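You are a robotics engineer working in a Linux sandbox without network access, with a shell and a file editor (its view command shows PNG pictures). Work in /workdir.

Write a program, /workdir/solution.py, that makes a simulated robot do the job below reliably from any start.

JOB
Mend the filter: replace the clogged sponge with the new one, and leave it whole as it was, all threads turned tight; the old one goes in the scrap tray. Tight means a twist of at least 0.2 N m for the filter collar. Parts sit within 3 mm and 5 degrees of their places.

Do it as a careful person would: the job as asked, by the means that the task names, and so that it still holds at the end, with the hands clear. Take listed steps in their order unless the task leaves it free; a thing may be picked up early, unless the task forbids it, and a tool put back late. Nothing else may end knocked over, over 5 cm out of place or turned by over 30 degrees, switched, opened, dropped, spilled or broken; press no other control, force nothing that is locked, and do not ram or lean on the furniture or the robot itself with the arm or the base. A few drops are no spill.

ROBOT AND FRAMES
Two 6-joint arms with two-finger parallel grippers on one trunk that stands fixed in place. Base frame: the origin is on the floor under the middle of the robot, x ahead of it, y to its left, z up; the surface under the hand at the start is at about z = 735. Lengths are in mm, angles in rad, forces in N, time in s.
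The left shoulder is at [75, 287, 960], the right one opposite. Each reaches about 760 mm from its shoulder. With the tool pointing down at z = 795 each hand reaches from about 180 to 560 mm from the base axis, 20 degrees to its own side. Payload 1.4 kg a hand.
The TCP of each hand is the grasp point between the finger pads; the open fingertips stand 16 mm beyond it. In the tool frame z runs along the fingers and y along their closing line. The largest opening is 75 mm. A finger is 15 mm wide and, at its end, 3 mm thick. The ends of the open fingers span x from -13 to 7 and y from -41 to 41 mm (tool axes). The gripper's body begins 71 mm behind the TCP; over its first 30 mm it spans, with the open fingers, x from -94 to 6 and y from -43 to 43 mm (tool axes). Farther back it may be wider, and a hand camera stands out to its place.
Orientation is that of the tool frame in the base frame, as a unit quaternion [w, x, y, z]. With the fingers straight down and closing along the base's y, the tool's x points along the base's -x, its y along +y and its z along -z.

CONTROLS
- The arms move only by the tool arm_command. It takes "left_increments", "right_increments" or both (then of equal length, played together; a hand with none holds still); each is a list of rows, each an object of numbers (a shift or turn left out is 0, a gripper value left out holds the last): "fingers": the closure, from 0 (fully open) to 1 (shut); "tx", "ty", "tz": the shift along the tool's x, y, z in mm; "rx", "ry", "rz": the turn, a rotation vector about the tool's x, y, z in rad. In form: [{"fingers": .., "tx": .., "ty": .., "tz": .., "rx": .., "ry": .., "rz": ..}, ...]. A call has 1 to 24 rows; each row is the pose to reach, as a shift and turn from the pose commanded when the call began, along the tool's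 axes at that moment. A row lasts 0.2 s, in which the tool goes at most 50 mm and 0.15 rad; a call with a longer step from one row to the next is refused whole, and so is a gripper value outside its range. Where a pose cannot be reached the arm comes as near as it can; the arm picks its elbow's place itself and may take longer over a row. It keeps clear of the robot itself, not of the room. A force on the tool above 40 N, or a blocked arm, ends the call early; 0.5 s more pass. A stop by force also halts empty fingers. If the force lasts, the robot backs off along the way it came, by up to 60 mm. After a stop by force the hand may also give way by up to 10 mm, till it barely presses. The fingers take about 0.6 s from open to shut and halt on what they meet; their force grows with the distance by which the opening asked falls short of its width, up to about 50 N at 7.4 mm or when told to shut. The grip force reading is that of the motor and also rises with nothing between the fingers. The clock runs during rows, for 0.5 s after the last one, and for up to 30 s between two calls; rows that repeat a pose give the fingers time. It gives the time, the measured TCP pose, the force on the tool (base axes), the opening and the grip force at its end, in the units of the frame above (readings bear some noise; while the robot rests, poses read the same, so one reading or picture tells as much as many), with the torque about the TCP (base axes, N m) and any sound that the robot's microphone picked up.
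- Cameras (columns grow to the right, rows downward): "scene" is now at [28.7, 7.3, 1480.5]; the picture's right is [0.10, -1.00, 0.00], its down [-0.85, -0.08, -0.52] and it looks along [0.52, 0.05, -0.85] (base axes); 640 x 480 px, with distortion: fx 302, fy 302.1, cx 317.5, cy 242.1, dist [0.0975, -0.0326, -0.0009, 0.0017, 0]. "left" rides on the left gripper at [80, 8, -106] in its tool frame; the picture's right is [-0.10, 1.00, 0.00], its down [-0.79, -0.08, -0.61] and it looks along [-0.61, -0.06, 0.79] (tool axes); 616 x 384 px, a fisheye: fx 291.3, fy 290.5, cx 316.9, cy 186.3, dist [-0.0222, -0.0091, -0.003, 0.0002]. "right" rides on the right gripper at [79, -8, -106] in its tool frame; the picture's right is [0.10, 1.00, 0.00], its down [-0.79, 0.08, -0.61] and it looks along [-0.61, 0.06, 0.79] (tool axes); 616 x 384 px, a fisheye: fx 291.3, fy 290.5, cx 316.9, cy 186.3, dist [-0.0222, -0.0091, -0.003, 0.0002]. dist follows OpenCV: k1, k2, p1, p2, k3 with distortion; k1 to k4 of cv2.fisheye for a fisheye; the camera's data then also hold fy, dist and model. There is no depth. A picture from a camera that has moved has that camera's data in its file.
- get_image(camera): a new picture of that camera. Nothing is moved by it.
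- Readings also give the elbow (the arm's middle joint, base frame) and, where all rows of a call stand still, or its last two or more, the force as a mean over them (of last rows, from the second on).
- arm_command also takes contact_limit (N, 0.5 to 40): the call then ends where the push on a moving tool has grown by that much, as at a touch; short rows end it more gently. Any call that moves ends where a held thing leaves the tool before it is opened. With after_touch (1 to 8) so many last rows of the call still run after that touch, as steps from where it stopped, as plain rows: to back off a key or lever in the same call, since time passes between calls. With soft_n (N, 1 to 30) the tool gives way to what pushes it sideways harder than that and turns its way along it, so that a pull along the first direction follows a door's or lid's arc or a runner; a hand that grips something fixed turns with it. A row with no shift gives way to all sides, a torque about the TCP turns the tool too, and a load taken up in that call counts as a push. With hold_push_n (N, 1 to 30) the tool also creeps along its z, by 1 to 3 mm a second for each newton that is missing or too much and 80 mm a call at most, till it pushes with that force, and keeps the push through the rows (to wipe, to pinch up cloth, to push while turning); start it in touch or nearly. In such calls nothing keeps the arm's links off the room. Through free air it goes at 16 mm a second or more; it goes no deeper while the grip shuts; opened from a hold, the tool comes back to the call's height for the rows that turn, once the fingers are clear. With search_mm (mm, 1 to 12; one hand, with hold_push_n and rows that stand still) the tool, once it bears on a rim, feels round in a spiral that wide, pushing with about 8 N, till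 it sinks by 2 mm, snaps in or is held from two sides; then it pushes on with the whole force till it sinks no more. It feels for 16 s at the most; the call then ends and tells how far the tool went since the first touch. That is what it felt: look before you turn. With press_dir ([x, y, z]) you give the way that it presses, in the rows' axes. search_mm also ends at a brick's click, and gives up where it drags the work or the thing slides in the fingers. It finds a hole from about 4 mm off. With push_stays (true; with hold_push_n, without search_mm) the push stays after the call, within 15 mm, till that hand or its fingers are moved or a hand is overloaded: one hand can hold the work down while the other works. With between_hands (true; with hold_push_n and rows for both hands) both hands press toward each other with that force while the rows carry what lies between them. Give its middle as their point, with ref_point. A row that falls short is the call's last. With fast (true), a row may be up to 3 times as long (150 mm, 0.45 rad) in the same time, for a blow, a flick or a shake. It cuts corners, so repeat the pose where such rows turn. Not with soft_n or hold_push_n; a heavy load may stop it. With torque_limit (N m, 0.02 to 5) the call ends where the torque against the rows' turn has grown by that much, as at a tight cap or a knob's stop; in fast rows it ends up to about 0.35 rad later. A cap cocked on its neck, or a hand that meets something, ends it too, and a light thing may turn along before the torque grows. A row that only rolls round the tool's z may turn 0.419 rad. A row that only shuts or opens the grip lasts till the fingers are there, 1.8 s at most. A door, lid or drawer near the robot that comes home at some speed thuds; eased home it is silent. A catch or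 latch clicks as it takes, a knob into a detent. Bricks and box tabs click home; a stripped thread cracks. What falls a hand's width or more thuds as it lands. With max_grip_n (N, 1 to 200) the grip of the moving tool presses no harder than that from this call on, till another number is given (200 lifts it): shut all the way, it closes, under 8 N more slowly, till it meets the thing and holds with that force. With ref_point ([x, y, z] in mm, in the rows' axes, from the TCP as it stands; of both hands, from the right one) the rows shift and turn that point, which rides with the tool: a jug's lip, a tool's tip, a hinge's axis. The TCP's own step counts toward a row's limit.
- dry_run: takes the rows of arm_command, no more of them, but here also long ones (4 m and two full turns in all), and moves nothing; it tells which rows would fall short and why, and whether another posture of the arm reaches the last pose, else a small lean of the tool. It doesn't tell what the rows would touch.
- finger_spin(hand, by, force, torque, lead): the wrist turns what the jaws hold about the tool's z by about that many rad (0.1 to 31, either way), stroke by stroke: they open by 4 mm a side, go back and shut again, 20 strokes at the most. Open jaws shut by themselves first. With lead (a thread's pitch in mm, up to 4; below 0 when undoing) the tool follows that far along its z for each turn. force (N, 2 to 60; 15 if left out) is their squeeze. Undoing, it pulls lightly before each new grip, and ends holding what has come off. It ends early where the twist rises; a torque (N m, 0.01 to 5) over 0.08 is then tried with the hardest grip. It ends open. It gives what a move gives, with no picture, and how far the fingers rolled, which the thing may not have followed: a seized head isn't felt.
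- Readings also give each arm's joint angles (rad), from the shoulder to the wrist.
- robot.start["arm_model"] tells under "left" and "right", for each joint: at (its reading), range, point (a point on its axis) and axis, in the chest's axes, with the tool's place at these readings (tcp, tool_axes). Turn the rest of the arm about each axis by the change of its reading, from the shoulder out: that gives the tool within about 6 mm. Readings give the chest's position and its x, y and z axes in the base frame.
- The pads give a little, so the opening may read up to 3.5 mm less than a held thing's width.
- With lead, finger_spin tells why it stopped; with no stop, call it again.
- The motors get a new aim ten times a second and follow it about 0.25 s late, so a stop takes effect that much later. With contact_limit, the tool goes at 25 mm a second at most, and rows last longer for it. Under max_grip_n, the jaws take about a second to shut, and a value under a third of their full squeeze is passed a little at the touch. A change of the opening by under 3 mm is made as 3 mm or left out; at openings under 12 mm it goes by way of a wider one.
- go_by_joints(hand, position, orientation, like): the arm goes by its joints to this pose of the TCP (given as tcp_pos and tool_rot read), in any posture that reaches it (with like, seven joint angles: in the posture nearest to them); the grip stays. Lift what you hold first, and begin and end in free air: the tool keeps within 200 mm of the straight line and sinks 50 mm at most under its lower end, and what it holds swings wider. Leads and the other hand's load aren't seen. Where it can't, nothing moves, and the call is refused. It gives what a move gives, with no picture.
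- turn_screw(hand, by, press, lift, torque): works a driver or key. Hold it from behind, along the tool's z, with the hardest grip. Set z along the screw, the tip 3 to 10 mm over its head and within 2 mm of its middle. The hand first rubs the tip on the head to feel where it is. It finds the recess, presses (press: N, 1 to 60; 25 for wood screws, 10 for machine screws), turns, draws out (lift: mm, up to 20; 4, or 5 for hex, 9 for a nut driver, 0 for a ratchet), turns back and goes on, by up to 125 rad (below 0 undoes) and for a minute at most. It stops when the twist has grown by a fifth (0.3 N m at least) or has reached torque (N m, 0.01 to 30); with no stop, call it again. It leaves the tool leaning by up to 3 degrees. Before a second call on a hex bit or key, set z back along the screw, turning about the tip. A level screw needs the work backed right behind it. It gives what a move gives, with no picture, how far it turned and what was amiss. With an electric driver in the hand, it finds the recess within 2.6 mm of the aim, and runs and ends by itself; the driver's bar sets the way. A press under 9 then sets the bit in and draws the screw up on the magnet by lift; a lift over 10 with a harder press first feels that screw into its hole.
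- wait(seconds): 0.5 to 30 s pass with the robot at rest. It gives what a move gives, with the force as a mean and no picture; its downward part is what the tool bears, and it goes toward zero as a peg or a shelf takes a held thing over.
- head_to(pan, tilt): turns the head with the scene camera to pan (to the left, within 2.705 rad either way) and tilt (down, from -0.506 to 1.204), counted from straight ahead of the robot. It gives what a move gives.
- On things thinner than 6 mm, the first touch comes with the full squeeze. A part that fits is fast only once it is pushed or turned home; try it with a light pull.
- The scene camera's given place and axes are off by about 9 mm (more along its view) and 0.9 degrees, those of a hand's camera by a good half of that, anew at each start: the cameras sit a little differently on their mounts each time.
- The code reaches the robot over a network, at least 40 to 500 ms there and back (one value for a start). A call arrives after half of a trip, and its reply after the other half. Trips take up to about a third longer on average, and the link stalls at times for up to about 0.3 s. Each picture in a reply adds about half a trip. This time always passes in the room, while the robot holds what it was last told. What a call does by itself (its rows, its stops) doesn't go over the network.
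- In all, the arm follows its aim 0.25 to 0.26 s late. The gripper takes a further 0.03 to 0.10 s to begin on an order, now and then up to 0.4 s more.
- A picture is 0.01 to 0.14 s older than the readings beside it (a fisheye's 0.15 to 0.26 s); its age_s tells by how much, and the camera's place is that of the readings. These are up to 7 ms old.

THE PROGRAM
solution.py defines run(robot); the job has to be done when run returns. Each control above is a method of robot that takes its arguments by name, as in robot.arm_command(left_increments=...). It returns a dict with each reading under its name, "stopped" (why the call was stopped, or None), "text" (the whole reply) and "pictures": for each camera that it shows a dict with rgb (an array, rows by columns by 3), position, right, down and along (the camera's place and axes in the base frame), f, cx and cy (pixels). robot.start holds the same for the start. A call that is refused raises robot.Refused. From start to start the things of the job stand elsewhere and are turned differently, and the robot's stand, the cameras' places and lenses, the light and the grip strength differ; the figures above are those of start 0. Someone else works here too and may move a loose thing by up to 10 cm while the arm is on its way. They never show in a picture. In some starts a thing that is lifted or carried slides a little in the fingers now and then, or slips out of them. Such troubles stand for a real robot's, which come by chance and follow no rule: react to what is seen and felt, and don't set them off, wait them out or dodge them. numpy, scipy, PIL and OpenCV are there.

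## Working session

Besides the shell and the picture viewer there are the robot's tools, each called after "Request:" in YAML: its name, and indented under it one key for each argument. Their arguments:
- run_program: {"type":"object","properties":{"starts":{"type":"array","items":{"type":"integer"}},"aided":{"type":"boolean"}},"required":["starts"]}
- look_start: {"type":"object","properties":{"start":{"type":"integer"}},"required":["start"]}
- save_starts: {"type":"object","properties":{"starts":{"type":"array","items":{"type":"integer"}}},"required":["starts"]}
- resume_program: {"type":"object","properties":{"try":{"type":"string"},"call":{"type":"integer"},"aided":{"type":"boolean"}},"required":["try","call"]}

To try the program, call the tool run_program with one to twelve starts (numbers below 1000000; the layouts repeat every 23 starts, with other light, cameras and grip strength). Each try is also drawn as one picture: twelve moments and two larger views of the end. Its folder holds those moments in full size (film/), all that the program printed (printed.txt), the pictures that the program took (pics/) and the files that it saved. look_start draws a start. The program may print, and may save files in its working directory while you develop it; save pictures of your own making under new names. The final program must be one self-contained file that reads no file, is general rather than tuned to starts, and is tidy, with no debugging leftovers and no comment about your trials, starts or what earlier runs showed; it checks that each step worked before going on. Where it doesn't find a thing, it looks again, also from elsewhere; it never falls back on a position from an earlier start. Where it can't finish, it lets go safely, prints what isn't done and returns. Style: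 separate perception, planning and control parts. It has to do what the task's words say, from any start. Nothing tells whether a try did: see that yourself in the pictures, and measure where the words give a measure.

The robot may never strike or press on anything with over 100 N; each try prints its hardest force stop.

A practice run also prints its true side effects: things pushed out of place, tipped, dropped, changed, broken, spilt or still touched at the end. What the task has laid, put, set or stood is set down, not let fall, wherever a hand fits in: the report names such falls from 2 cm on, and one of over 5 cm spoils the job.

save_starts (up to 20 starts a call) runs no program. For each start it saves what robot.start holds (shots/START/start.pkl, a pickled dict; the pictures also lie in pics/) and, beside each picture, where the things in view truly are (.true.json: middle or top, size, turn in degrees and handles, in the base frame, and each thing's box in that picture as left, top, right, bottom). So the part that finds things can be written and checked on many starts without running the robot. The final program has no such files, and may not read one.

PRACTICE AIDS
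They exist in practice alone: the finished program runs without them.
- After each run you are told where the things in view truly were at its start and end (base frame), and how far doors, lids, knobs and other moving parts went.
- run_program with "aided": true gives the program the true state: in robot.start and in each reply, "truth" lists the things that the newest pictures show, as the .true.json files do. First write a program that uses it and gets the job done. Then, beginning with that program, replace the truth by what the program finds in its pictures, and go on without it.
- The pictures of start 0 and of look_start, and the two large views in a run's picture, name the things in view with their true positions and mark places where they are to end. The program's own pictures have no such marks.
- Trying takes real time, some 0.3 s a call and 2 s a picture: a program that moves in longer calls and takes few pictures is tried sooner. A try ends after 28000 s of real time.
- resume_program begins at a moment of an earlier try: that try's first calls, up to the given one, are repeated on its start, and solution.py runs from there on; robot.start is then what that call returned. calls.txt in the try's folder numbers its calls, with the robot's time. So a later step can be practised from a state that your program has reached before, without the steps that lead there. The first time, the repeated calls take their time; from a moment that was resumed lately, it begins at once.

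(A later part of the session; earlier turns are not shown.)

View /workdir/tmp/m.png

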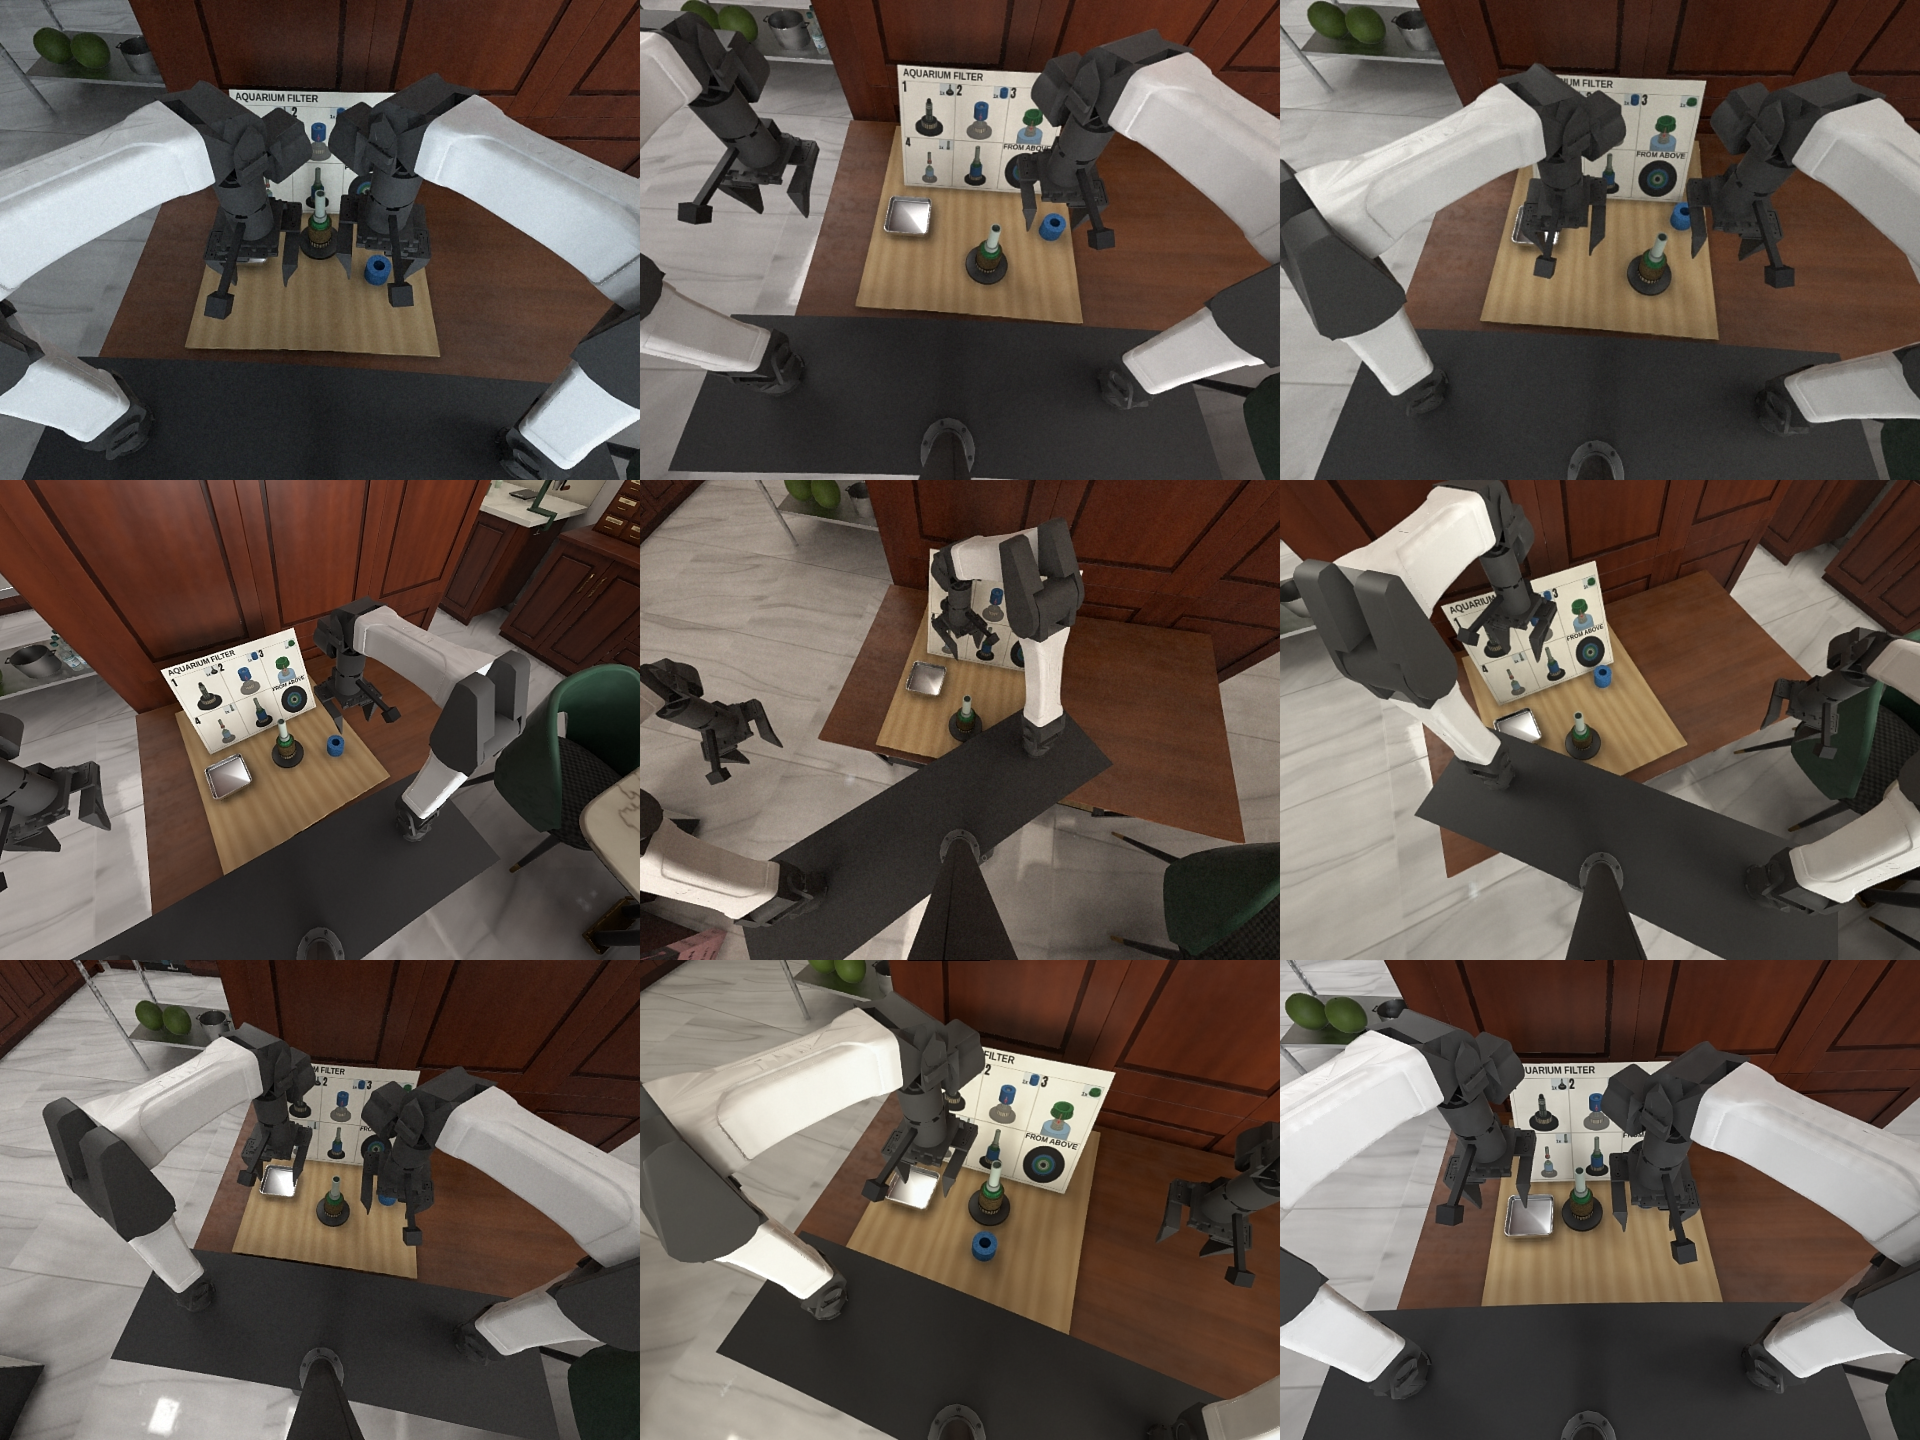

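```bash
cd /workdir; python3 -c "
from PIL import Image
W=Image.new('RGB',(616*3,384*4))
for i,s in enumerate([1,2,3,4,5,6]):
    W.paste(Image.open(f'shots/{s}/pics/000_left.png'),(616*(i%3),384*2*(i//3)))
    W.paste(Image.open(f'shots/{s}/pics/000_right.png'),(616*(i%3),384*2*(i//3)+384))
W.save('tmp/m.png')
Image.open('shots/2/pics/000_scene.png').crop((230,50,450,300)).resize((1100,1250),Image.LANCZOS).save('tmp/z.png')
"
```

```text
(no output)
```

View /workdir/tmp/m.png

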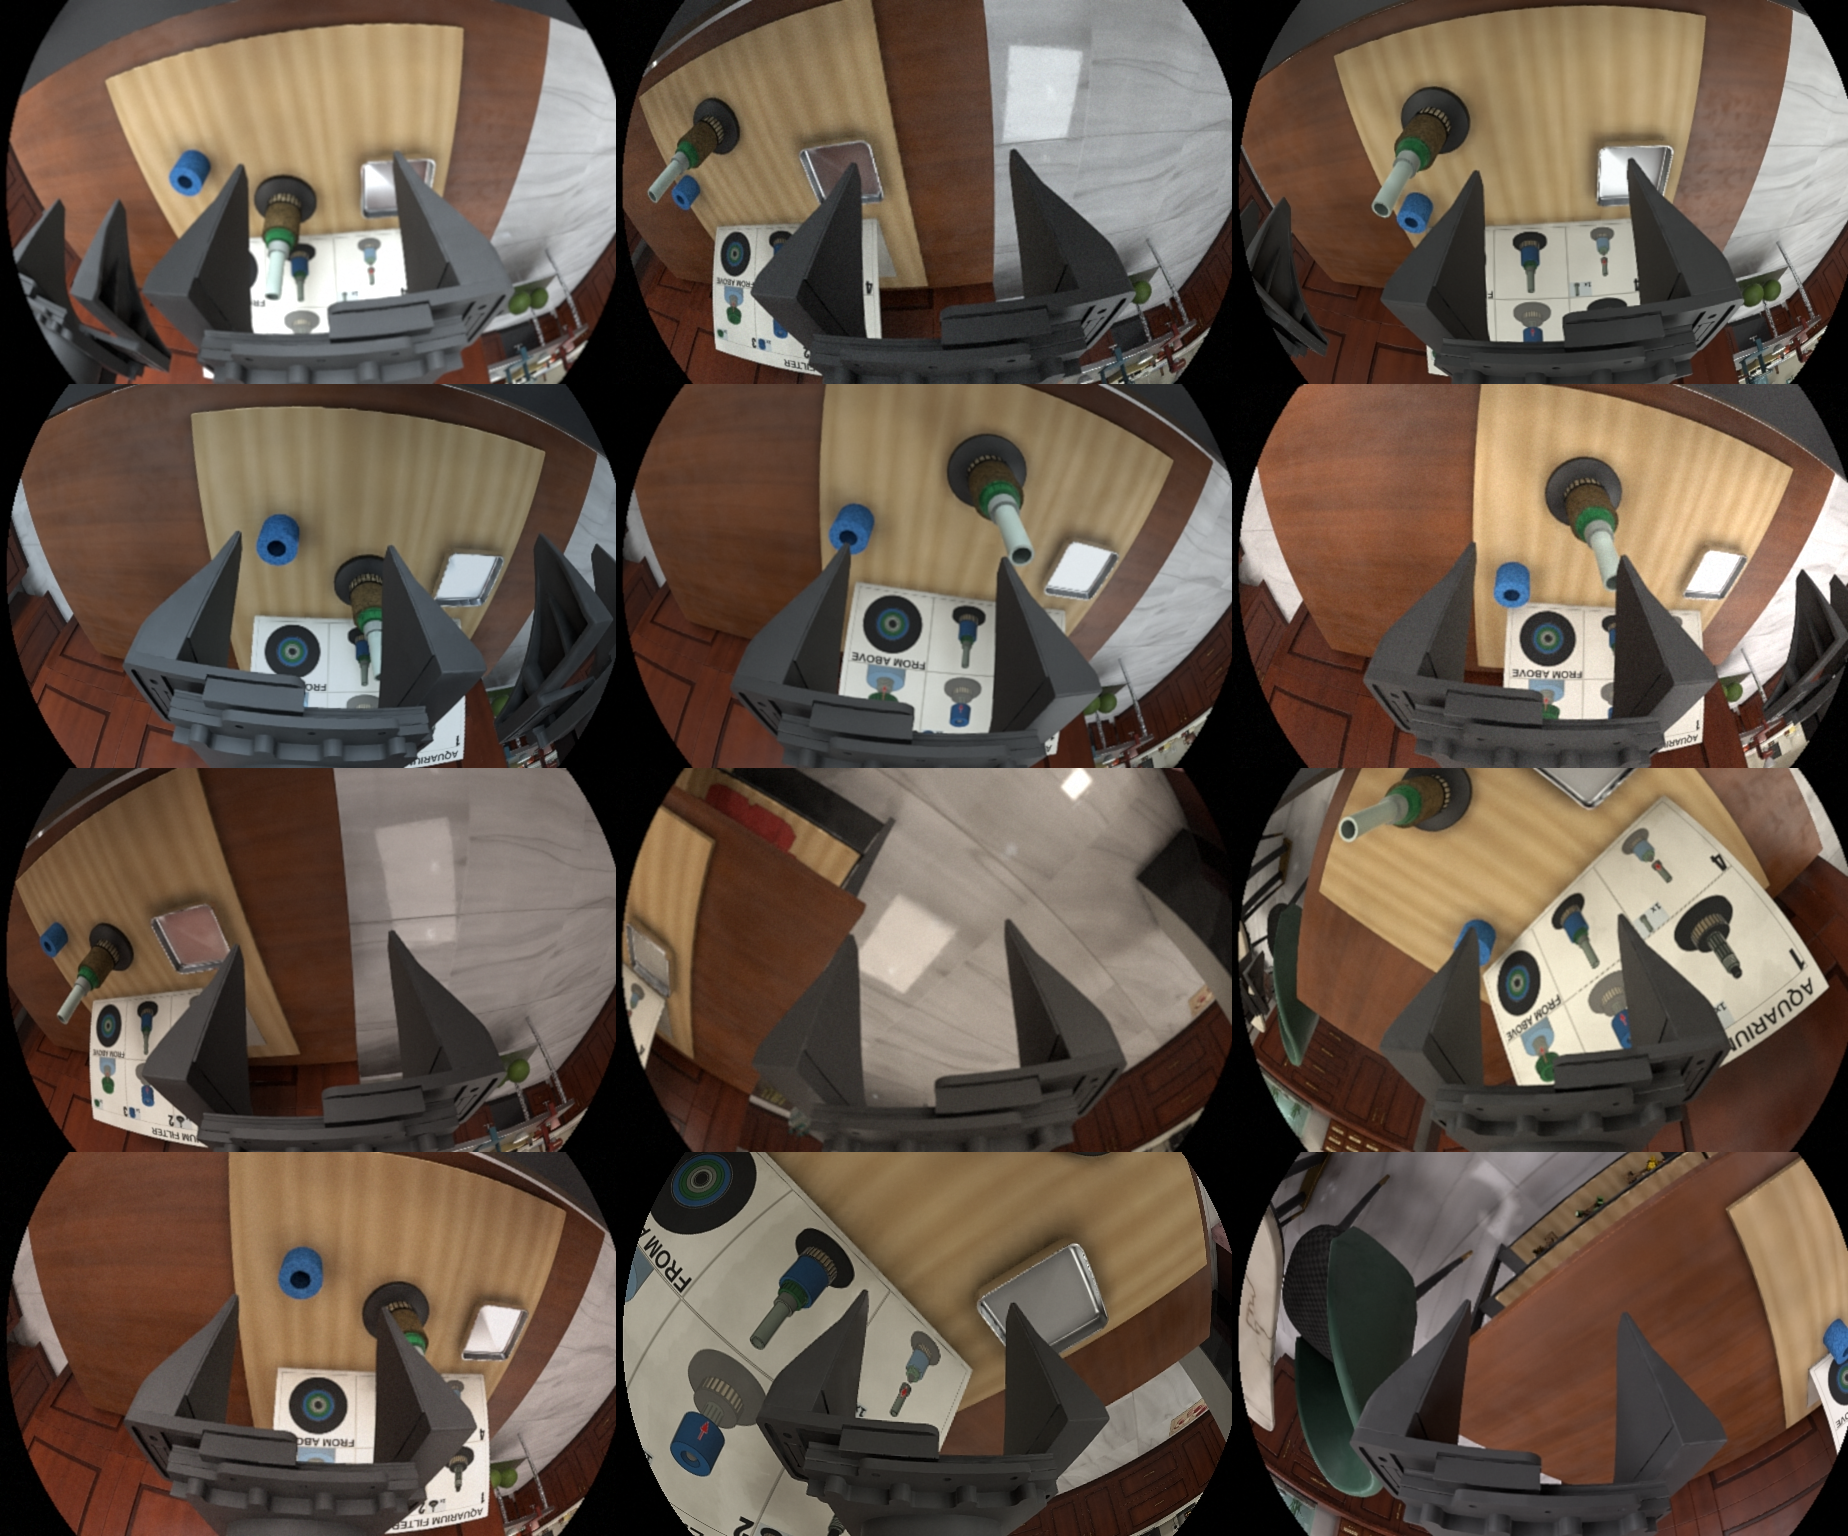

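View /workdir/tmp/z.png

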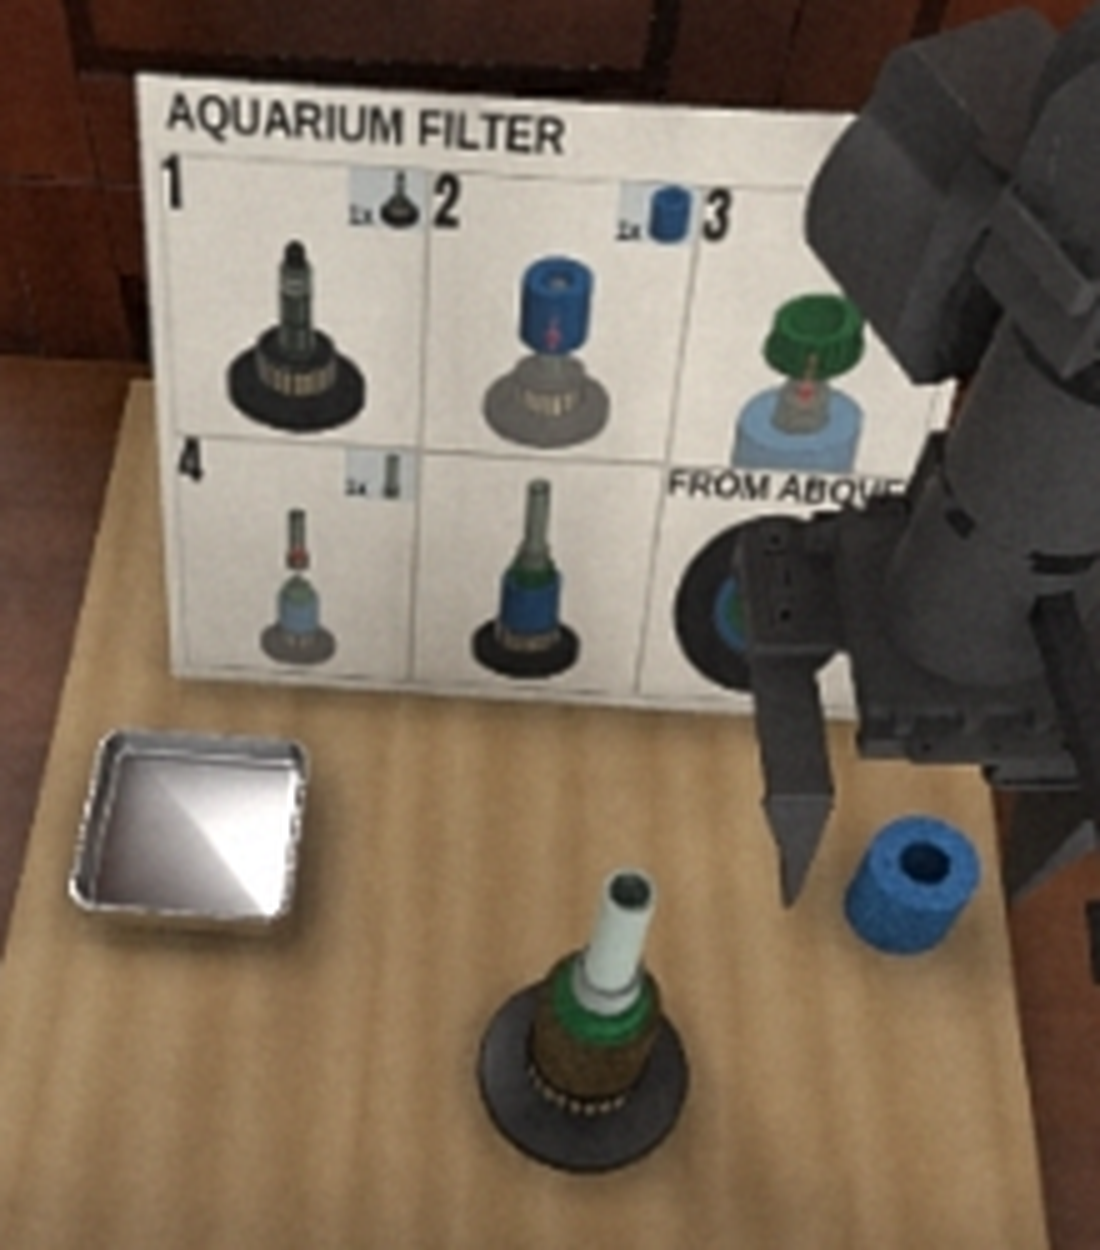

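```bash
cd /workdir; cat > kin.py <<'EOF'
import numpy as np, pickle
from scipy.spatial.transform import Rotation as Rot
def rv(v): return Rot.from_rotvec(v).as_matrix()
def q2R(q): return Rot.from_quat([q[1],q[2],q[3],q[0]]).as_matrix()
class Kin:
    def __init__(s,m,chest=(0,0,960)):
        s.at=np.array(m['at']); s.rng=np.array(m['range']); s.pt=np.array(m['point'])+chest; s.ax=np.array(m['axis'])
        s.tcp=np.array(m['tcp'])+chest; s.R0=Rot.from_matrix(np.array(m['tool_axes']).T).as_matrix()
    def fk(s,q,full=False):
        R=np.eye(3); t=np.zeros(3); P=[];A=[]
        for i in range(7):
            P.append(R@s.pt[i]+t); A.append(R@s.ax[i])
            if i==2: continue
            Ri=rv(s.ax[i]/np.linalg.norm(s.ax[i])*(q[i]-s.at[i]))
            t=t+R@(s.pt[i]-Ri@s.pt[i]); R=R@Ri
        if full: return R@s.tcp+t,R@s.R0,np.array(P),np.array(A)
        return R@s.tcp+t,R@s.R0
    def ik(s,p,R,q0=None):
        q=(s.at if q0 is None else q0).copy()
        for it in range(60):
            pp,RR,P,A=s.fk(q,True)
            e=np.r_[p-pp,200*Rot.from_matrix(R@RR.T).as_rotvec()]
            if np.linalg.norm(e)<0.01: break
            J=np.vstack([np.cross(A,pp-P).T,200*A.T])
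            dq=J.T@np.linalg.solve(J@J.T+25*np.eye(6),e)
            dq*=min(1,0.4/np.abs(dq).max())
            q=np.clip(q+dq,s.rng[:,0],s.rng[:,1])
        return q,np.linalg.norm(e)
def down(yaw,tilt=0,tdir=None):
    R=rv([0,0,yaw])@np.diag([-1.,1,-1])
    if tdir is None: tdir=yaw
    return rv(np.array([np.sin(tdir),-np.cos(tdir),0])*tilt)@R
if __name__=='__main__':
    d=pickle.load(open('shots/0/start.pkl','rb'))
    K=Kin(d['arm_model']['left'])
    np.set_printoptions(precision=2,suppress=True,linewidth=200)
    q=np.array([0,0,0,np.pi/2,0,np.pi/2,0]); print(K.fk(q,True))
    for roll in (0,0.8,1.57,2.0):
      for tilt in (0,0.3,0.6,1.0,1.57):
        if tilt and roll not in (0,1.57): continue
        out=[]
        for z in (760,780,820,850,880,920,960,1000,1040):
            ok=[];q=None
            for r in range(60,800,10):
                qq,e=K.ik(np.array([60+r,300,z]),down(roll,tilt,0),np.array([0,0.3,0,1.4,1,1.57,roll*0]) if q is None else q)
                if e<0.5: ok.append(r); q=qq
            out.append((z,min(ok),max(ok)) if ok else (z,))
        print(roll,tilt,out)
EOF
time python3 kin.py
```

```text
(array([ 565.34,  300.02, 1240.11]), array([[ 0., -0.,  1.],
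       [ 0.,  1.,  0.],
       [-1.,  0.,  0.]]), array([[  60.  ,  300.  ,  919.1 ],
       [  79.96,  299.97,  960.  ],
       [  79.96,  299.97,  960.  ],
       [  79.94,  299.98, 1223.95],
       [ 325.  ,  300.  , 1284.02],
       [ 399.03,  300.01, 1323.49],
       [ 434.31,  299.97, 1284.05]]), array([[ 0.,  0., -1.],
       [ 0.,  1.,  0.],
       [ 0.,  0.,  0.],
       [ 0.,  1., -0.],
       [ 0.,  1., -0.],
       [-0.,  0.,  1.],
       [-1., -0., -0.]]))
0 0 [(760, 60, 490), (780, 60, 480), (820, 60, 480), (850, 60, 470), (880, 60, 460), (920, 60, 440), (960, 60, 400), (1000, 100, 350), (1040,)]
0 0.3 [(760, 130, 560), (780, 110, 560), (820, 60, 550), (850, 60, 540), (880, 60, 530), (920, 60, 520), (960, 60, 500), (1000, 60, 470), (1040, 100, 440)]
0 0.6 [(760, 210, 630), (780, 200, 630), (820, 100, 620), (850, 90, 620), (880, 70, 610), (920, 60, 600), (960, 60, 580), (1000, 60, 560), (1040, 60, 530)]
0 1.0 [(760, 290, 710), (780, 290, 710), (820, 280, 710), (850, 270, 710), (880, 180, 700), (920, 160, 690), (960, 140, 680), (1000, 100, 670), (1040, 60, 650)]
0 1.57 [(760, 580, 750), (780, 570, 750), (820, 550, 760), (850, 530, 770), (880, 500, 770), (920, 430, 770), (960, 340, 770), (1000, 240, 770), (1040, 230, 760)]
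0.8 0 [(760, 60, 500), (780, 60, 500), (820, 60, 490), (850, 60, 480), (880, 60, 470), (920, 60, 450), (960, 60, 410), (1000, 110, 360), (1040,)]
1.57 0 [(760, 90, 530), (780, 70, 530), (820, 60, 520), (850, 60, 510), (880, 60, 500), (920, 60, 480), (960, 70, 440), (1000, 130, 390), (1040,)]
1.57 0.3 [(760, 170, 600), (780, 150, 600), (820, 60, 590), (850, 60, 590), (880, 60, 580), (920, 60, 570), (960, 80, 550), (1000, 100, 520), (1040, 130, 490)]
1.57 0.6 [(760, 240, 670), (780, 230, 670), (820, 60, 660), (850, 60, 660), (880, 60, 650), (920, 90, 640), (960, 100, 630), (1000, 110, 610), (1040, 120, 580)]
1.57 1.0 [(760, 70, 730), (780, 70, 730), (820, 70, 730), (850, 70, 730), (880, 70, 730), (920, 120, 720), (960, 140, 720), (1000, 150, 700), (1040, 150, 690)]
1.57 1.57 [(760, 100, 730), (780, 100, 740), (820, 110, 750), (850, 160, 760), (880, 100, 760), (920, 100, 770), (960, 100, 770), (1000, 330, 770), (1040, 280, 760)]
2.0 0 [(760, 110, 550), (780, 90, 550), (820, 60, 540), (850, 60, 530), (880, 60, 520), (920, 60, 500), (960, 90, 460), (1000, 150, 410), (1040,)]
real	0m40.927s
user	0m40.419s
sys	0m0.095s
```

```bash
cd /workdir; cat > devlib.py <<'EOF'
import numpy as np, pickle
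from scipy.spatial.transform import Rotation as Rot
np.set_printoptions(precision=2,suppress=True,linewidth=200)
def rv(v): return Rot.from_rotvec(v).as_matrix()
def logR(R): return Rot.from_matrix(R).as_rotvec()
def q2R(q): return Rot.from_quat([q[1],q[2],q[3],q[0]]).as_matrix()
def down(yaw,tilt=0,tdir=None):
    R=rv([0,0,yaw])@np.diag([-1.,1,-1])
    if tdir is None: tdir=yaw
    return rv(np.array([np.sin(tdir),-np.cos(tdir),0])*tilt)@R
class Log:
    def __init__(s,robot):
        s.r=robot; s.last=dict(robot.start); s.log=[('start',{},robot.start)]; s.n=0
    def call(s,name,**k):
        o=getattr(s.r,name)(**k); s.n+=1
        s.log.append((name,k,o)); s.last.update(o)
        return o
    def dump(s): pickle.dump(s.log,open('log.pkl','wb'))
    def truth(s,names=None):
        T=s.last.get('truth')
        return T
class Arm:
    def __init__(s,L,h):
        s.L=L;s.h=h; s.sync()
    def meas(s): return np.array(s.L.last[s.h+'_tcp_pos']),q2R(s.L.last[s.h+'_tool_rot'])
    def sync(s): s.p,s.R=s.meas()
    def rep(s,tag=''):
        p,R=s.meas(); l=s.L.last
        print(f"[{s.L.n}] t={l['time']:.1f} {tag} {s.h} p={p} err={p-s.p} rerr={np.degrees(logR(R@s.R.T))} F={l[s.h+'_wrist_force']} T={l[s.h+'_ft_torque']} w={l[s.h+'_grip_width']} gf={l[s.h+'_grasp_force']} stop={l.get('stopped')}")
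    def go(s,p=None,R=None,step=25,rstep=0.12,hold=0,fingers=None,tag='',**k):
        p=s.p if p is None else np.array(p,float); R=s.R if R is None else R
        d=s.R.T@(p-s.p); w=logR(s.R.T@R)
        n=max(1,int(np.ceil(max(np.linalg.norm(d)/step,np.linalg.norm(w)/rstep))))
        if n+hold>24:
            f=(24-hold)/n*0.999
            s.go(s.p+f*(p-s.p),s.R@rv(w*f),step,rstep,0,fingers,tag,**k)
            return s.go(p,R,step,rstep,hold,fingers,tag,**k)
        rows=[]
        for i in list(range(1,n+1))+[n]*hold:
            f=i/n
            r=dict(zip(('tx','ty','tz','rx','ry','rz'),map(float,np.r_[d*f,w*f])))
            if fingers is not None: r['fingers']=fingers
            rows.append(r)
        o=s.L.call('arm_command',**{s.h+'_increments':rows},**k)
        s.p,s.R=p,R
        s.rep(tag)
        if o['stopped']: print(o['text']); s.sync()
        return o
EOF
cat > solution.py <<'EOF'
import sys; sys.path.insert(0,'/workdir')
from devlib import *
def run(robot):
    L=Log(robot)
    try: main(L)
    finally: L.dump()
def main(L):
    print(L.truth())
    l=Arm(L,'left'); r=Arm(L,'right')
    o=r.go([280,-250,980],down(0.3)); print(o['text'], list(o['pictures']))
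    yaw=np.arctan2(51-300,433-60)
    l.go([330,120,980],down(yaw))
    o=L.call('get_image',camera='left'); print(o['text'], o.get('truth'))
    L.call('get_image',camera='scene')
    o=L.call('dry_run',left_increments=[dict(tx=-200.)]); print(o['text'])
    r.go([330,-70,850],down(0.8,0.6))
    L.call('get_image',camera='right')
    r.go([370,-10,800],down(0.8,0.9))
    L.call('get_image',camera='right')
    r.go([330,-70,850],down(0.8,0.6))
    r.go([280,-250,980],down(0.3))
    l.go([400,73,975],down(yaw,0.15))
    L.call('get_image',camera='left')
    l.go([433,51,965],down(yaw,0.2))
    L.call('get_image',camera='left')
    l.go([433,51,920],down(yaw,0.2),hold=2)
    L.call('get_image',camera='left')
    l.go(fingers=1.0,hold=5,max_grip_n=30)
    L.call('get_image',camera='left')
    for i in range(5):
        l.go(l.p+[0,0,10],step=3,hold=1)
        o=L.call('get_image',camera='left'); print([(t['name'],t.get('centre'),t.get('tilt')) for t in o['truth']])
    L.call('get_image',camera='scene')
EOF
```

```text
(no output)
```

Request:
run_program:
  starts: [0]
  aided: true

```text
start 0: the program ran to its end; ended at 29 s after 30 calls; force stops 0; side effects: airlift tube is still touched; picture: runs/004_start0/film.png
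truly, at the start (base frame, mm): filter foot middle [433.0, 51.0, 805.0], turned -52.0 degrees; new sponge middle [517.0, -157.0, 769.0], turned 90.0 degrees; filter collar middle [433.0, 51.0, 842.0], turned -52.0 degrees; lift tube middle [433.0, 51.0, 895.0], turned -52.0 degrees; clogged sponge middle [433.0, 51.0, 809.0], turned -52.0 degrees; airlift scrap top [553.0, 227.0, 748.0], turned -90.0 degrees; scrap tray middle [553.0, 227.0, 755.0], turned -90.0 degrees; filter work board middle [601.0, 47.0, 739.0], turned -90.0 degrees
truly, at the end (base frame, mm): filter foot middle [438.0, 59.0, 828.0], turned -56.0 degrees; new sponge middle [517.0, -157.0, 769.0], turned 90.0 degrees; filter collar middle [438.0, 59.0, 865.0], turned -56.0 degrees; lift tube middle [438.0, 58.0, 917.0], turned -56.0 degrees; clogged sponge middle [438.0, 59.0, 832.0], turned -56.0 degrees; airlift scrap top [553.0, 227.0, 748.0], turned -90.0 degrees; filter work board middle [601.0, 47.0, 739.0], turned -90.0 degrees; scrap tray middle [553.0, 227.0, 755.0], turned -90.0 degrees; filter leaflet middle [760.0, 45.0, 877.0], turned -90.0 degrees
.0, 59.0, 805.0], 0), ('new sponge', [517.0, -157.0, 769.0], 0), ('filter collar', [436.0, 59.0, 842.0], 0), ('lift tube', [436.0, 59.0, 895.0], 0), ('clogged sponge', [436.0, 59.0, 809.0], 0), ('airlift scrap', None, None), ('filter work board', [601.0, 47.0, 739.0], 0), ('scrap tray', [553.0, 227.0, 755.0], 0), ('filter leaflet', [760.0, 45.0, 877.0], 0)]
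[22] t=23.7  left p=[427.7  51.2 924.9] err=[ -5.3   0.2 -15.1] rerr=[0.22 1.57 0.06] F=[-7.4, 5.4, -8.8] T=[-0.03, -0.02, 0.02] w=20.5 gf=29.1 stop=None
[('filter foot', [436.0, 59.0, 817.0], 0), ('new sponge', [517.0, -157.0, 769.0], 0), ('filter collar', [436.0, 59.0, 854.0], 0), ('lift tube', [436.0, 59.0, 906.0], 0), ('clogged sponge', [436.0, 59.0, 821.0], 0), ('airlift scrap', None, None), ('filter work board', [601.0, 47.0, 739.0], 0), ('scrap tray', [553.0, 227.0, 755.0], 0), ('filter leaflet', [760.0, 45.0, 877.0], 0)]
[24] t=25.4  left p=[428.7  51.4 939.3] err=[ -4.3   0.4 -10.7] rerr=[0.19 1.09 0.16] F=[-10.3, 6.2, -9.2] T=[-0.11, -0.06, 0.02] w=20.2 gf=28.7 stop=None
[('filter foot', [437.0, 59.0, 807.0], 1), ('new sponge', [517.0, -157.0, 769.0], 0), ('filter collar', [437.0, 59.0, 844.0], 1), ('lift tube', [438.0, 59.0, 897.0], 1), ('clogged sponge', [437.0, 59.0, 811.0], 1), ('airlift scrap', None, None), ('filter work board', [601.0, 47.0, 739.0], 0), ('scrap tray', [553.0, 227.0, 755.0], 0), ('filter leaflet', [760.0, 45.0, 877.0], 0)]
[26] t=27.1  left p=[429.3  51.  950.6] err=[-3.7  0.  -9.4] rerr=[0.19 1.09 0.16] F=[-9.4, 7.2, -10.0] T=[-0.1, -0.08, -0.02] w=20.2 gf=28.3 stop=None
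[('filter foot', [437.0, 59.0, 818.0], 1), ('new sponge', [517.0, -157.0, 769.0], 0), ('filter collar', [438.0, 59.0, 855.0], 1), ('lift tube', [438.0, 59.0, 908.0], 1), ('clogged sponge', [437.0, 59.0, 822.0], 1), ('airlift scrap', None, None), ('filter work board', [601.0, 47.0, 739.0], 0), ('scrap tray', [553.0, 227.0, 755.0], 0), ('filter leaflet', [760.0, 45.0, 877.0], 0)]
[28] t=28.9  left p=[429.7  50.9 960. ] err=[ -3.3  -0.1 -10. ] rerr=[0.19 1.09 0.16] F=[-10.3, 7.0, -10.0] T=[-0.12, -0.01, 0.0] w=20.2 gf=28.9 stop=None
[('filter foot', [438.0, 59.0, 828.0], 1), ('new sponge', [517.0, -157.0, 769.0], 0), ('filter collar', [438.0, 59.0, 865.0], 1), ('lift tube', [438.0, 58.0, 917.0], 1), ('clogged sponge', [438.0, 59.0, 832.0], 1), ('airlift scrap', None, None), ('filter work board', [601.0, 47.0, 739.0], 0), ('scrap tray', [553.0, 227.0, 755.0], 0), ('filter leaflet', [760.0, 45.0, 877.0], 0)]
```

```bash
cd /workdir/runs/004_start0; ls . pics film; cut -c1-420 printed.txt | grep -v "^\[('" | head -70; cat calls.txt | cut -c1-150| head -8
```

```text
.:
calls.txt
film
film.png
log.pkl
pics
printed.txt
solution.py

film:
00_0s.png
01_4s.png
02_4s.png
03_10s.png
04_15s.png
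05_15s.png
06_20s.png
07_20s.png
08_25s.png
09_29s.png
10_29s.png
11_29s.png

pics:
000_left.json
000_left.png
000_right.json
000_right.png
000_scene.json
000_scene.png
003_left.json
003_left.png
004_scene.json
004_scene.png
007_right.json
007_right.png
009_right.json
009_right.png
014_left.json
014_left.png
017_left.json
017_left.png
019_left.json
019_left.png
022_left.json
022_left.png
024_left.json
024_left.png
026_left.json
026_left.png
029_left.json
029_left.png
031_left.json
031_left.png
033_left.json
033_left.png
034_scene.json
034_scene.png
[{'name': 'filter foot', 'centre': [433.0, 51.0, 805.0], 'size': [110.0, 110.0, 122.0], 'yaw': -52.0, 'tilt': 0, 'foot_top_z': [744.0, 866.0]}, {'name': 'new sponge', 'centre': [517.0, -157.0, 769.0], 'size': [58.0, 58.0, 50.0], 'yaw': 90.0, 'tilt': 0, 'foot_top_z': [744.0, 794.0]}, {'name': 'filter collar', 'centre': [433.0, 51.0, 842.0], 'size': [46.0, 46.0, 16.0], 'yaw': -52.0, 'tilt': 0, 'foot_top_z': [834.0, 850
[1] t=2.4  right p=[ 277.7 -248.4  978.6] err=[-2.3  1.6 -1.4] rerr=[-0.76  1.97 -1.9 ] F=[4.7, 1.7, 2.4] T=[-0.03, 0.08, -0.03] w=75.0 gf=0.1 stop=None
time: 2.4
left_tcp_pos: [250.7, 107.2, 1021.1]
left_tool_rot: [0.005, 0.007, 1.0, -0.006]
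left_wrist_force: [0.1, 0.4, -0.8]
left_ft_torque: [-0.05, 0.02, 0.0]
left_grip_width: 75.0
left_grasp_force: 0.0
left_joint angles: [0.688, 0.119, 0.0, 1.534, 1.473, 1.569, 0.674]
left_elbow: [99.9, 267.0, 1222.0]
right_tcp_pos: [277.7, -248.4, 978.6]
right_tool_rot: [-0.018, -0.133, 0.991, -0.004]
right_wrist_force: [4.7, 1.7, 2.4]
right_ft_torque: [-0.03, 0.08, -0.03]
right_grip_width: 75.0
right_grasp_force: 0.1
right_joint angles: [0.241, 0.016, 0.0, 1.822, 1.34, 1.574, -0.026]
right_elbow: [82.8, -294.1, 1224.0]
right joints allow a turn about the tool's z of: [2.269, -2.094]
chest position: [0.0, -0.1, 959.9]
chest axes: [[1.0, 0.0, 0.0], [0.0, 1.0, 0.0], [0.0, 0.0, 1.0]]
head pan, tilt: [0.098, 1.021] []
[2] t=4.0  left p=[320.5 121.5 981.1] err=[-9.5  1.5  1.1] rerr=[0.69 1.11 1.93] F=[-6.0, 3.2, -2.7] T=[0.04, 0.08, 0.04] w=75.0 gf=0.3 stop=None
taken [{'name': 'filter foot', 'centre': [433.0, 51.0, 805.0], 'size': [110.0, 110.0, 122.0], 'yaw': -52.0, 'tilt': 0, 'foot_top_z': [744.0, 866.0]}, {'name': 'new sponge', 'centre': [517.0, -157.0, 769.0], 'size': [58.0, 58.0, 50.0], 'yaw': 90.0, 'tilt': 0, 'foot_top_z': [744.0, 794.0]}, {'name': 'filter collar', 'centre': [433.0, 51.0, 842.0], 'size': [46.0, 46.0, 16.0], 'yaw': -52.0, 'tilt': 0, 'foot_top_z': [834.
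left hand would fall short: row 1 (row 1: joint 4 at its end (1 is at the shoulder); short by 138.0 mm and 0.0 rad; no clear posture reaches the last pose from here; it does with the tool turned by [-0.297, -0.436, 0.0] rad about the base axes)
[6] t=7.0  right p=[333.1 -73.5 857.5] err=[ 3.1 -3.5  7.5] rerr=[-0.22 -0.24 -1.89] F=[0.4, -1.3, 2.9] T=[-0.04, 0.07, -0.1] w=75.0 gf=0.1 stop=None
[8] t=8.5  right p=[370.4 -16.5 801.8] err=[ 0.4 -6.5  1.8] rerr=[-2.12  0.65 -0.31] F=[1.3, 0.6, 3.6] T=[-0.11, 0.01, 0.01] w=75.0 gf=0.0 stop=None
[10] t=10.0  right p=[332.2 -69.1 842. ] err=[ 2.2  0.9 -8. ] rerr=[ 0.16 -0.55 -1.07] F=[-0.9, 1.3, -4.2] T=[-0.02, -0.08, -0.11] w=75.0 gf=0.0 stop=None
[11] t=12.6  right p=[ 281.3 -244.8  975.7] err=[ 1.3  5.2 -4.3] rerr=[ 1.06 -0.88  0.17] F=[-3.1, 0.1, -3.1] T=[0.14, -0.03, 0.02] w=75.0 gf=0.1 stop=None
[12] t=14.0  left p=[393.5  76.9 978.5] err=[-6.5  3.9  3.5] rerr=[0.36 0.22 0.4 ] F=[-6.8, 4.9, -3.6] T=[0.11, 0.02, 0.04] w=75.0 gf=0.0 stop=None
[14] t=15.1  left p=[431.9  52.8 968.6] err=[-1.1  1.8  3.6] rerr=[-0.29 -0.8   0.41] F=[-7.5, 4.2, -4.1] T=[-0.01, -0.06, 0.04] w=75.0 gf=0.2 stop=None
[16] t=16.6  left p=[431.6  52.2 917. ] err=[-1.4  1.2 -3. ] rerr=[0.81 0.79 0.26] F=[6.4, -5.4, 2.4] T=[0.05, 0.03, 0.05] w=75.0 gf=0.1 stop=None
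[18] t=20.3  left p=[429.2  50.3 913.4] err=[-3.8 -0.7 -6.6] rerr=[0.19 1.46 0.06] F=[4.4, -2.9, 1.2] T=[0.11, 0.03, 0.04] w=20.5 gf=28.8 stop=None
[20] t=22.0  left p=[427.5  51.4 913.6] err=[ -5.5   0.4 -16.4] rerr=[0.29 1.78 0.05] F=[-8.6, 4.4, -7.8] T=[-0.06, -0.02, 0.0] w=20.5 gf=28.6 stop=None
[22] t=23.7  left p=[427.7  51.2 924.9] err=[ -5.3   0.2 -15.1] rerr=[0.22 1.57 0.06] F=[-7.4, 5.4, -8.8] T=[-0.03, -0.02, 0.02] w=20.5 gf=29.1 stop=None
[24] t=25.4  left p=[428.7  51.4 939.3] err=[ -4.3   0.4 -10.7] rerr=[0.19 1.09 0.16] F=[-10.3, 6.2, -9.2] T=[-0.11, -0.06, 0.02] w=20.2 gf=28.7 stop=None
[26] t=27.1  left p=[429.3  51.  950.6] err=[-3.7  0.  -9.4] rerr=[0.19 1.09 0.16] F=[-9.4, 7.2, -10.0] T=[-0.1, -0.08, -0.02] w=20.2 gf=28.3 stop=None
[28] t=28.9  left p=[429.7  50.9 960. ] err=[ -3.3  -0.1 -10. ] rerr=[0.19 1.09 0.16] F=[-10.3, 7.0, -10.0] T=[-0.12, -0.01, 0.0] w=20.2 gf=28.9 stop=None
1 2.4 s arm_command
2 4.0 s arm_command
3 4.0 s get_image
4 4.1 s get_image
5 4.2 s dry_run
6 7.0 s arm_command
7 7.1 s get_image
8 8.5 s arm_command
```

View /workdir/runs/004_start0/film.png

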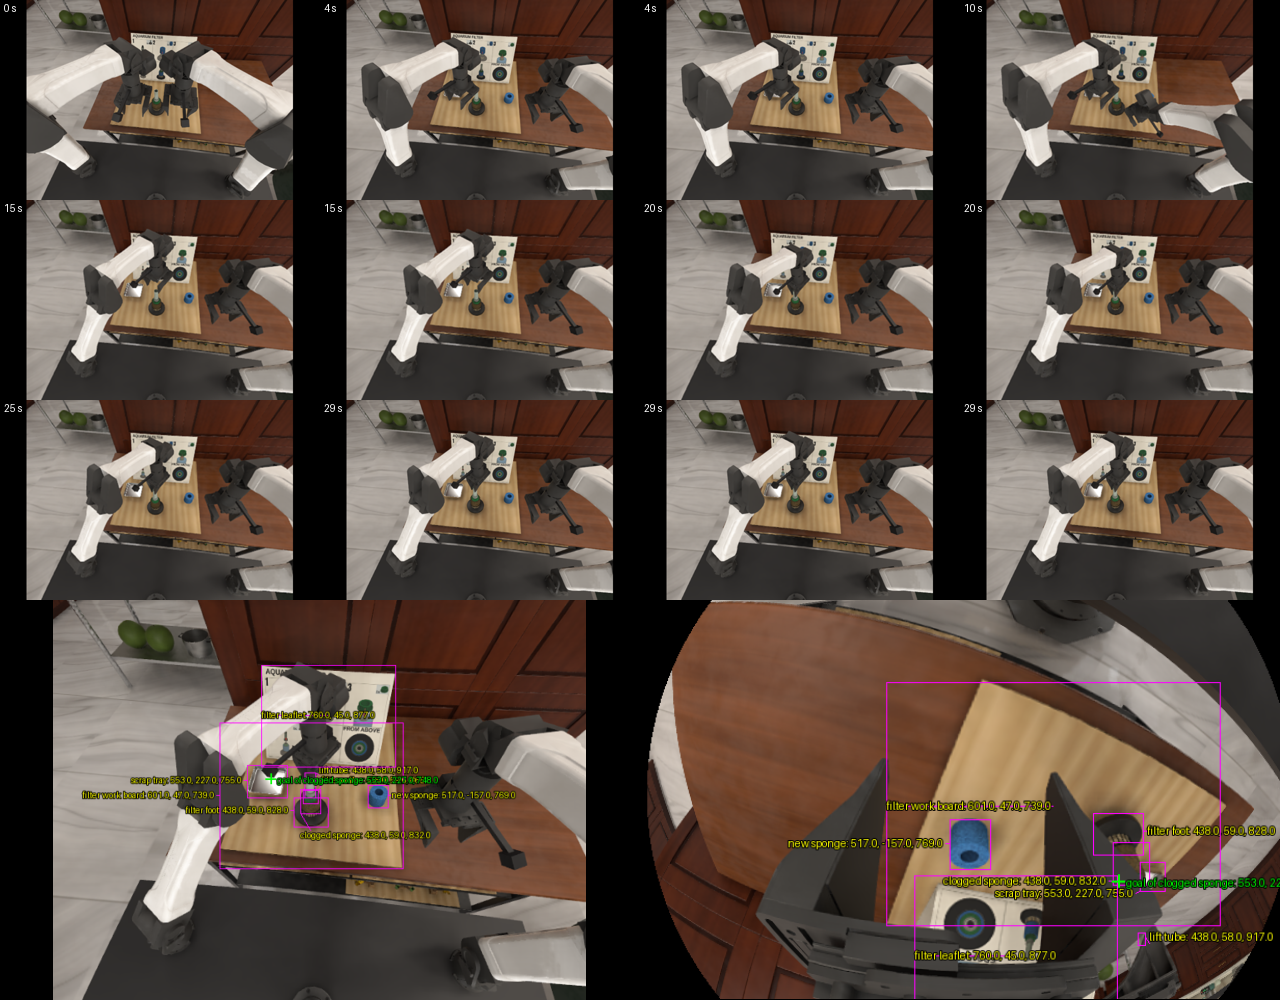

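```bash
cd /workdir; cat > mont.py <<'EOF'
import sys
from PIL import Image, ImageDraw
def mont(files,out='tmp/m.png',cols=3,scale=1.0,crop=None,rot=False):
    ims=[]
    for f in files:
        im=Image.open(f).convert('RGB') if isinstance(f,str) else Image.fromarray(f)
        if crop: im=im.crop(crop)
        if rot: im=im.rotate(180)
        im=im.resize((int(im.width*scale),int(im.height*scale)),Image.LANCZOS)
        if isinstance(f,str): ImageDraw.Draw(im).text((3,3),f.split('/')[-1],fill=(255,255,0))
        ims.append(im)
    w=max(i.width for i in ims);h=max(i.height for i in ims)
    W=Image.new('RGB',(w*min(cols,len(ims)),h*((len(ims)+cols-1)//cols)))
    for i,im in enumerate(ims): W.paste(im,(w*(i%cols),h*(i//cols)))
    W.save(out)
if __name__=='__main__':
    mont(sys.argv[3:],cols=int(sys.argv[1]),scale=float(sys.argv[2]))
EOF
P=runs/004_start0/pics; python3 mont.py 2 1.4 $P/007_right.png $P/009_right.png $P/014_left.png $P/017_left.png $P/022_left.png $P/033_left.png
```

```text
(no output)
```

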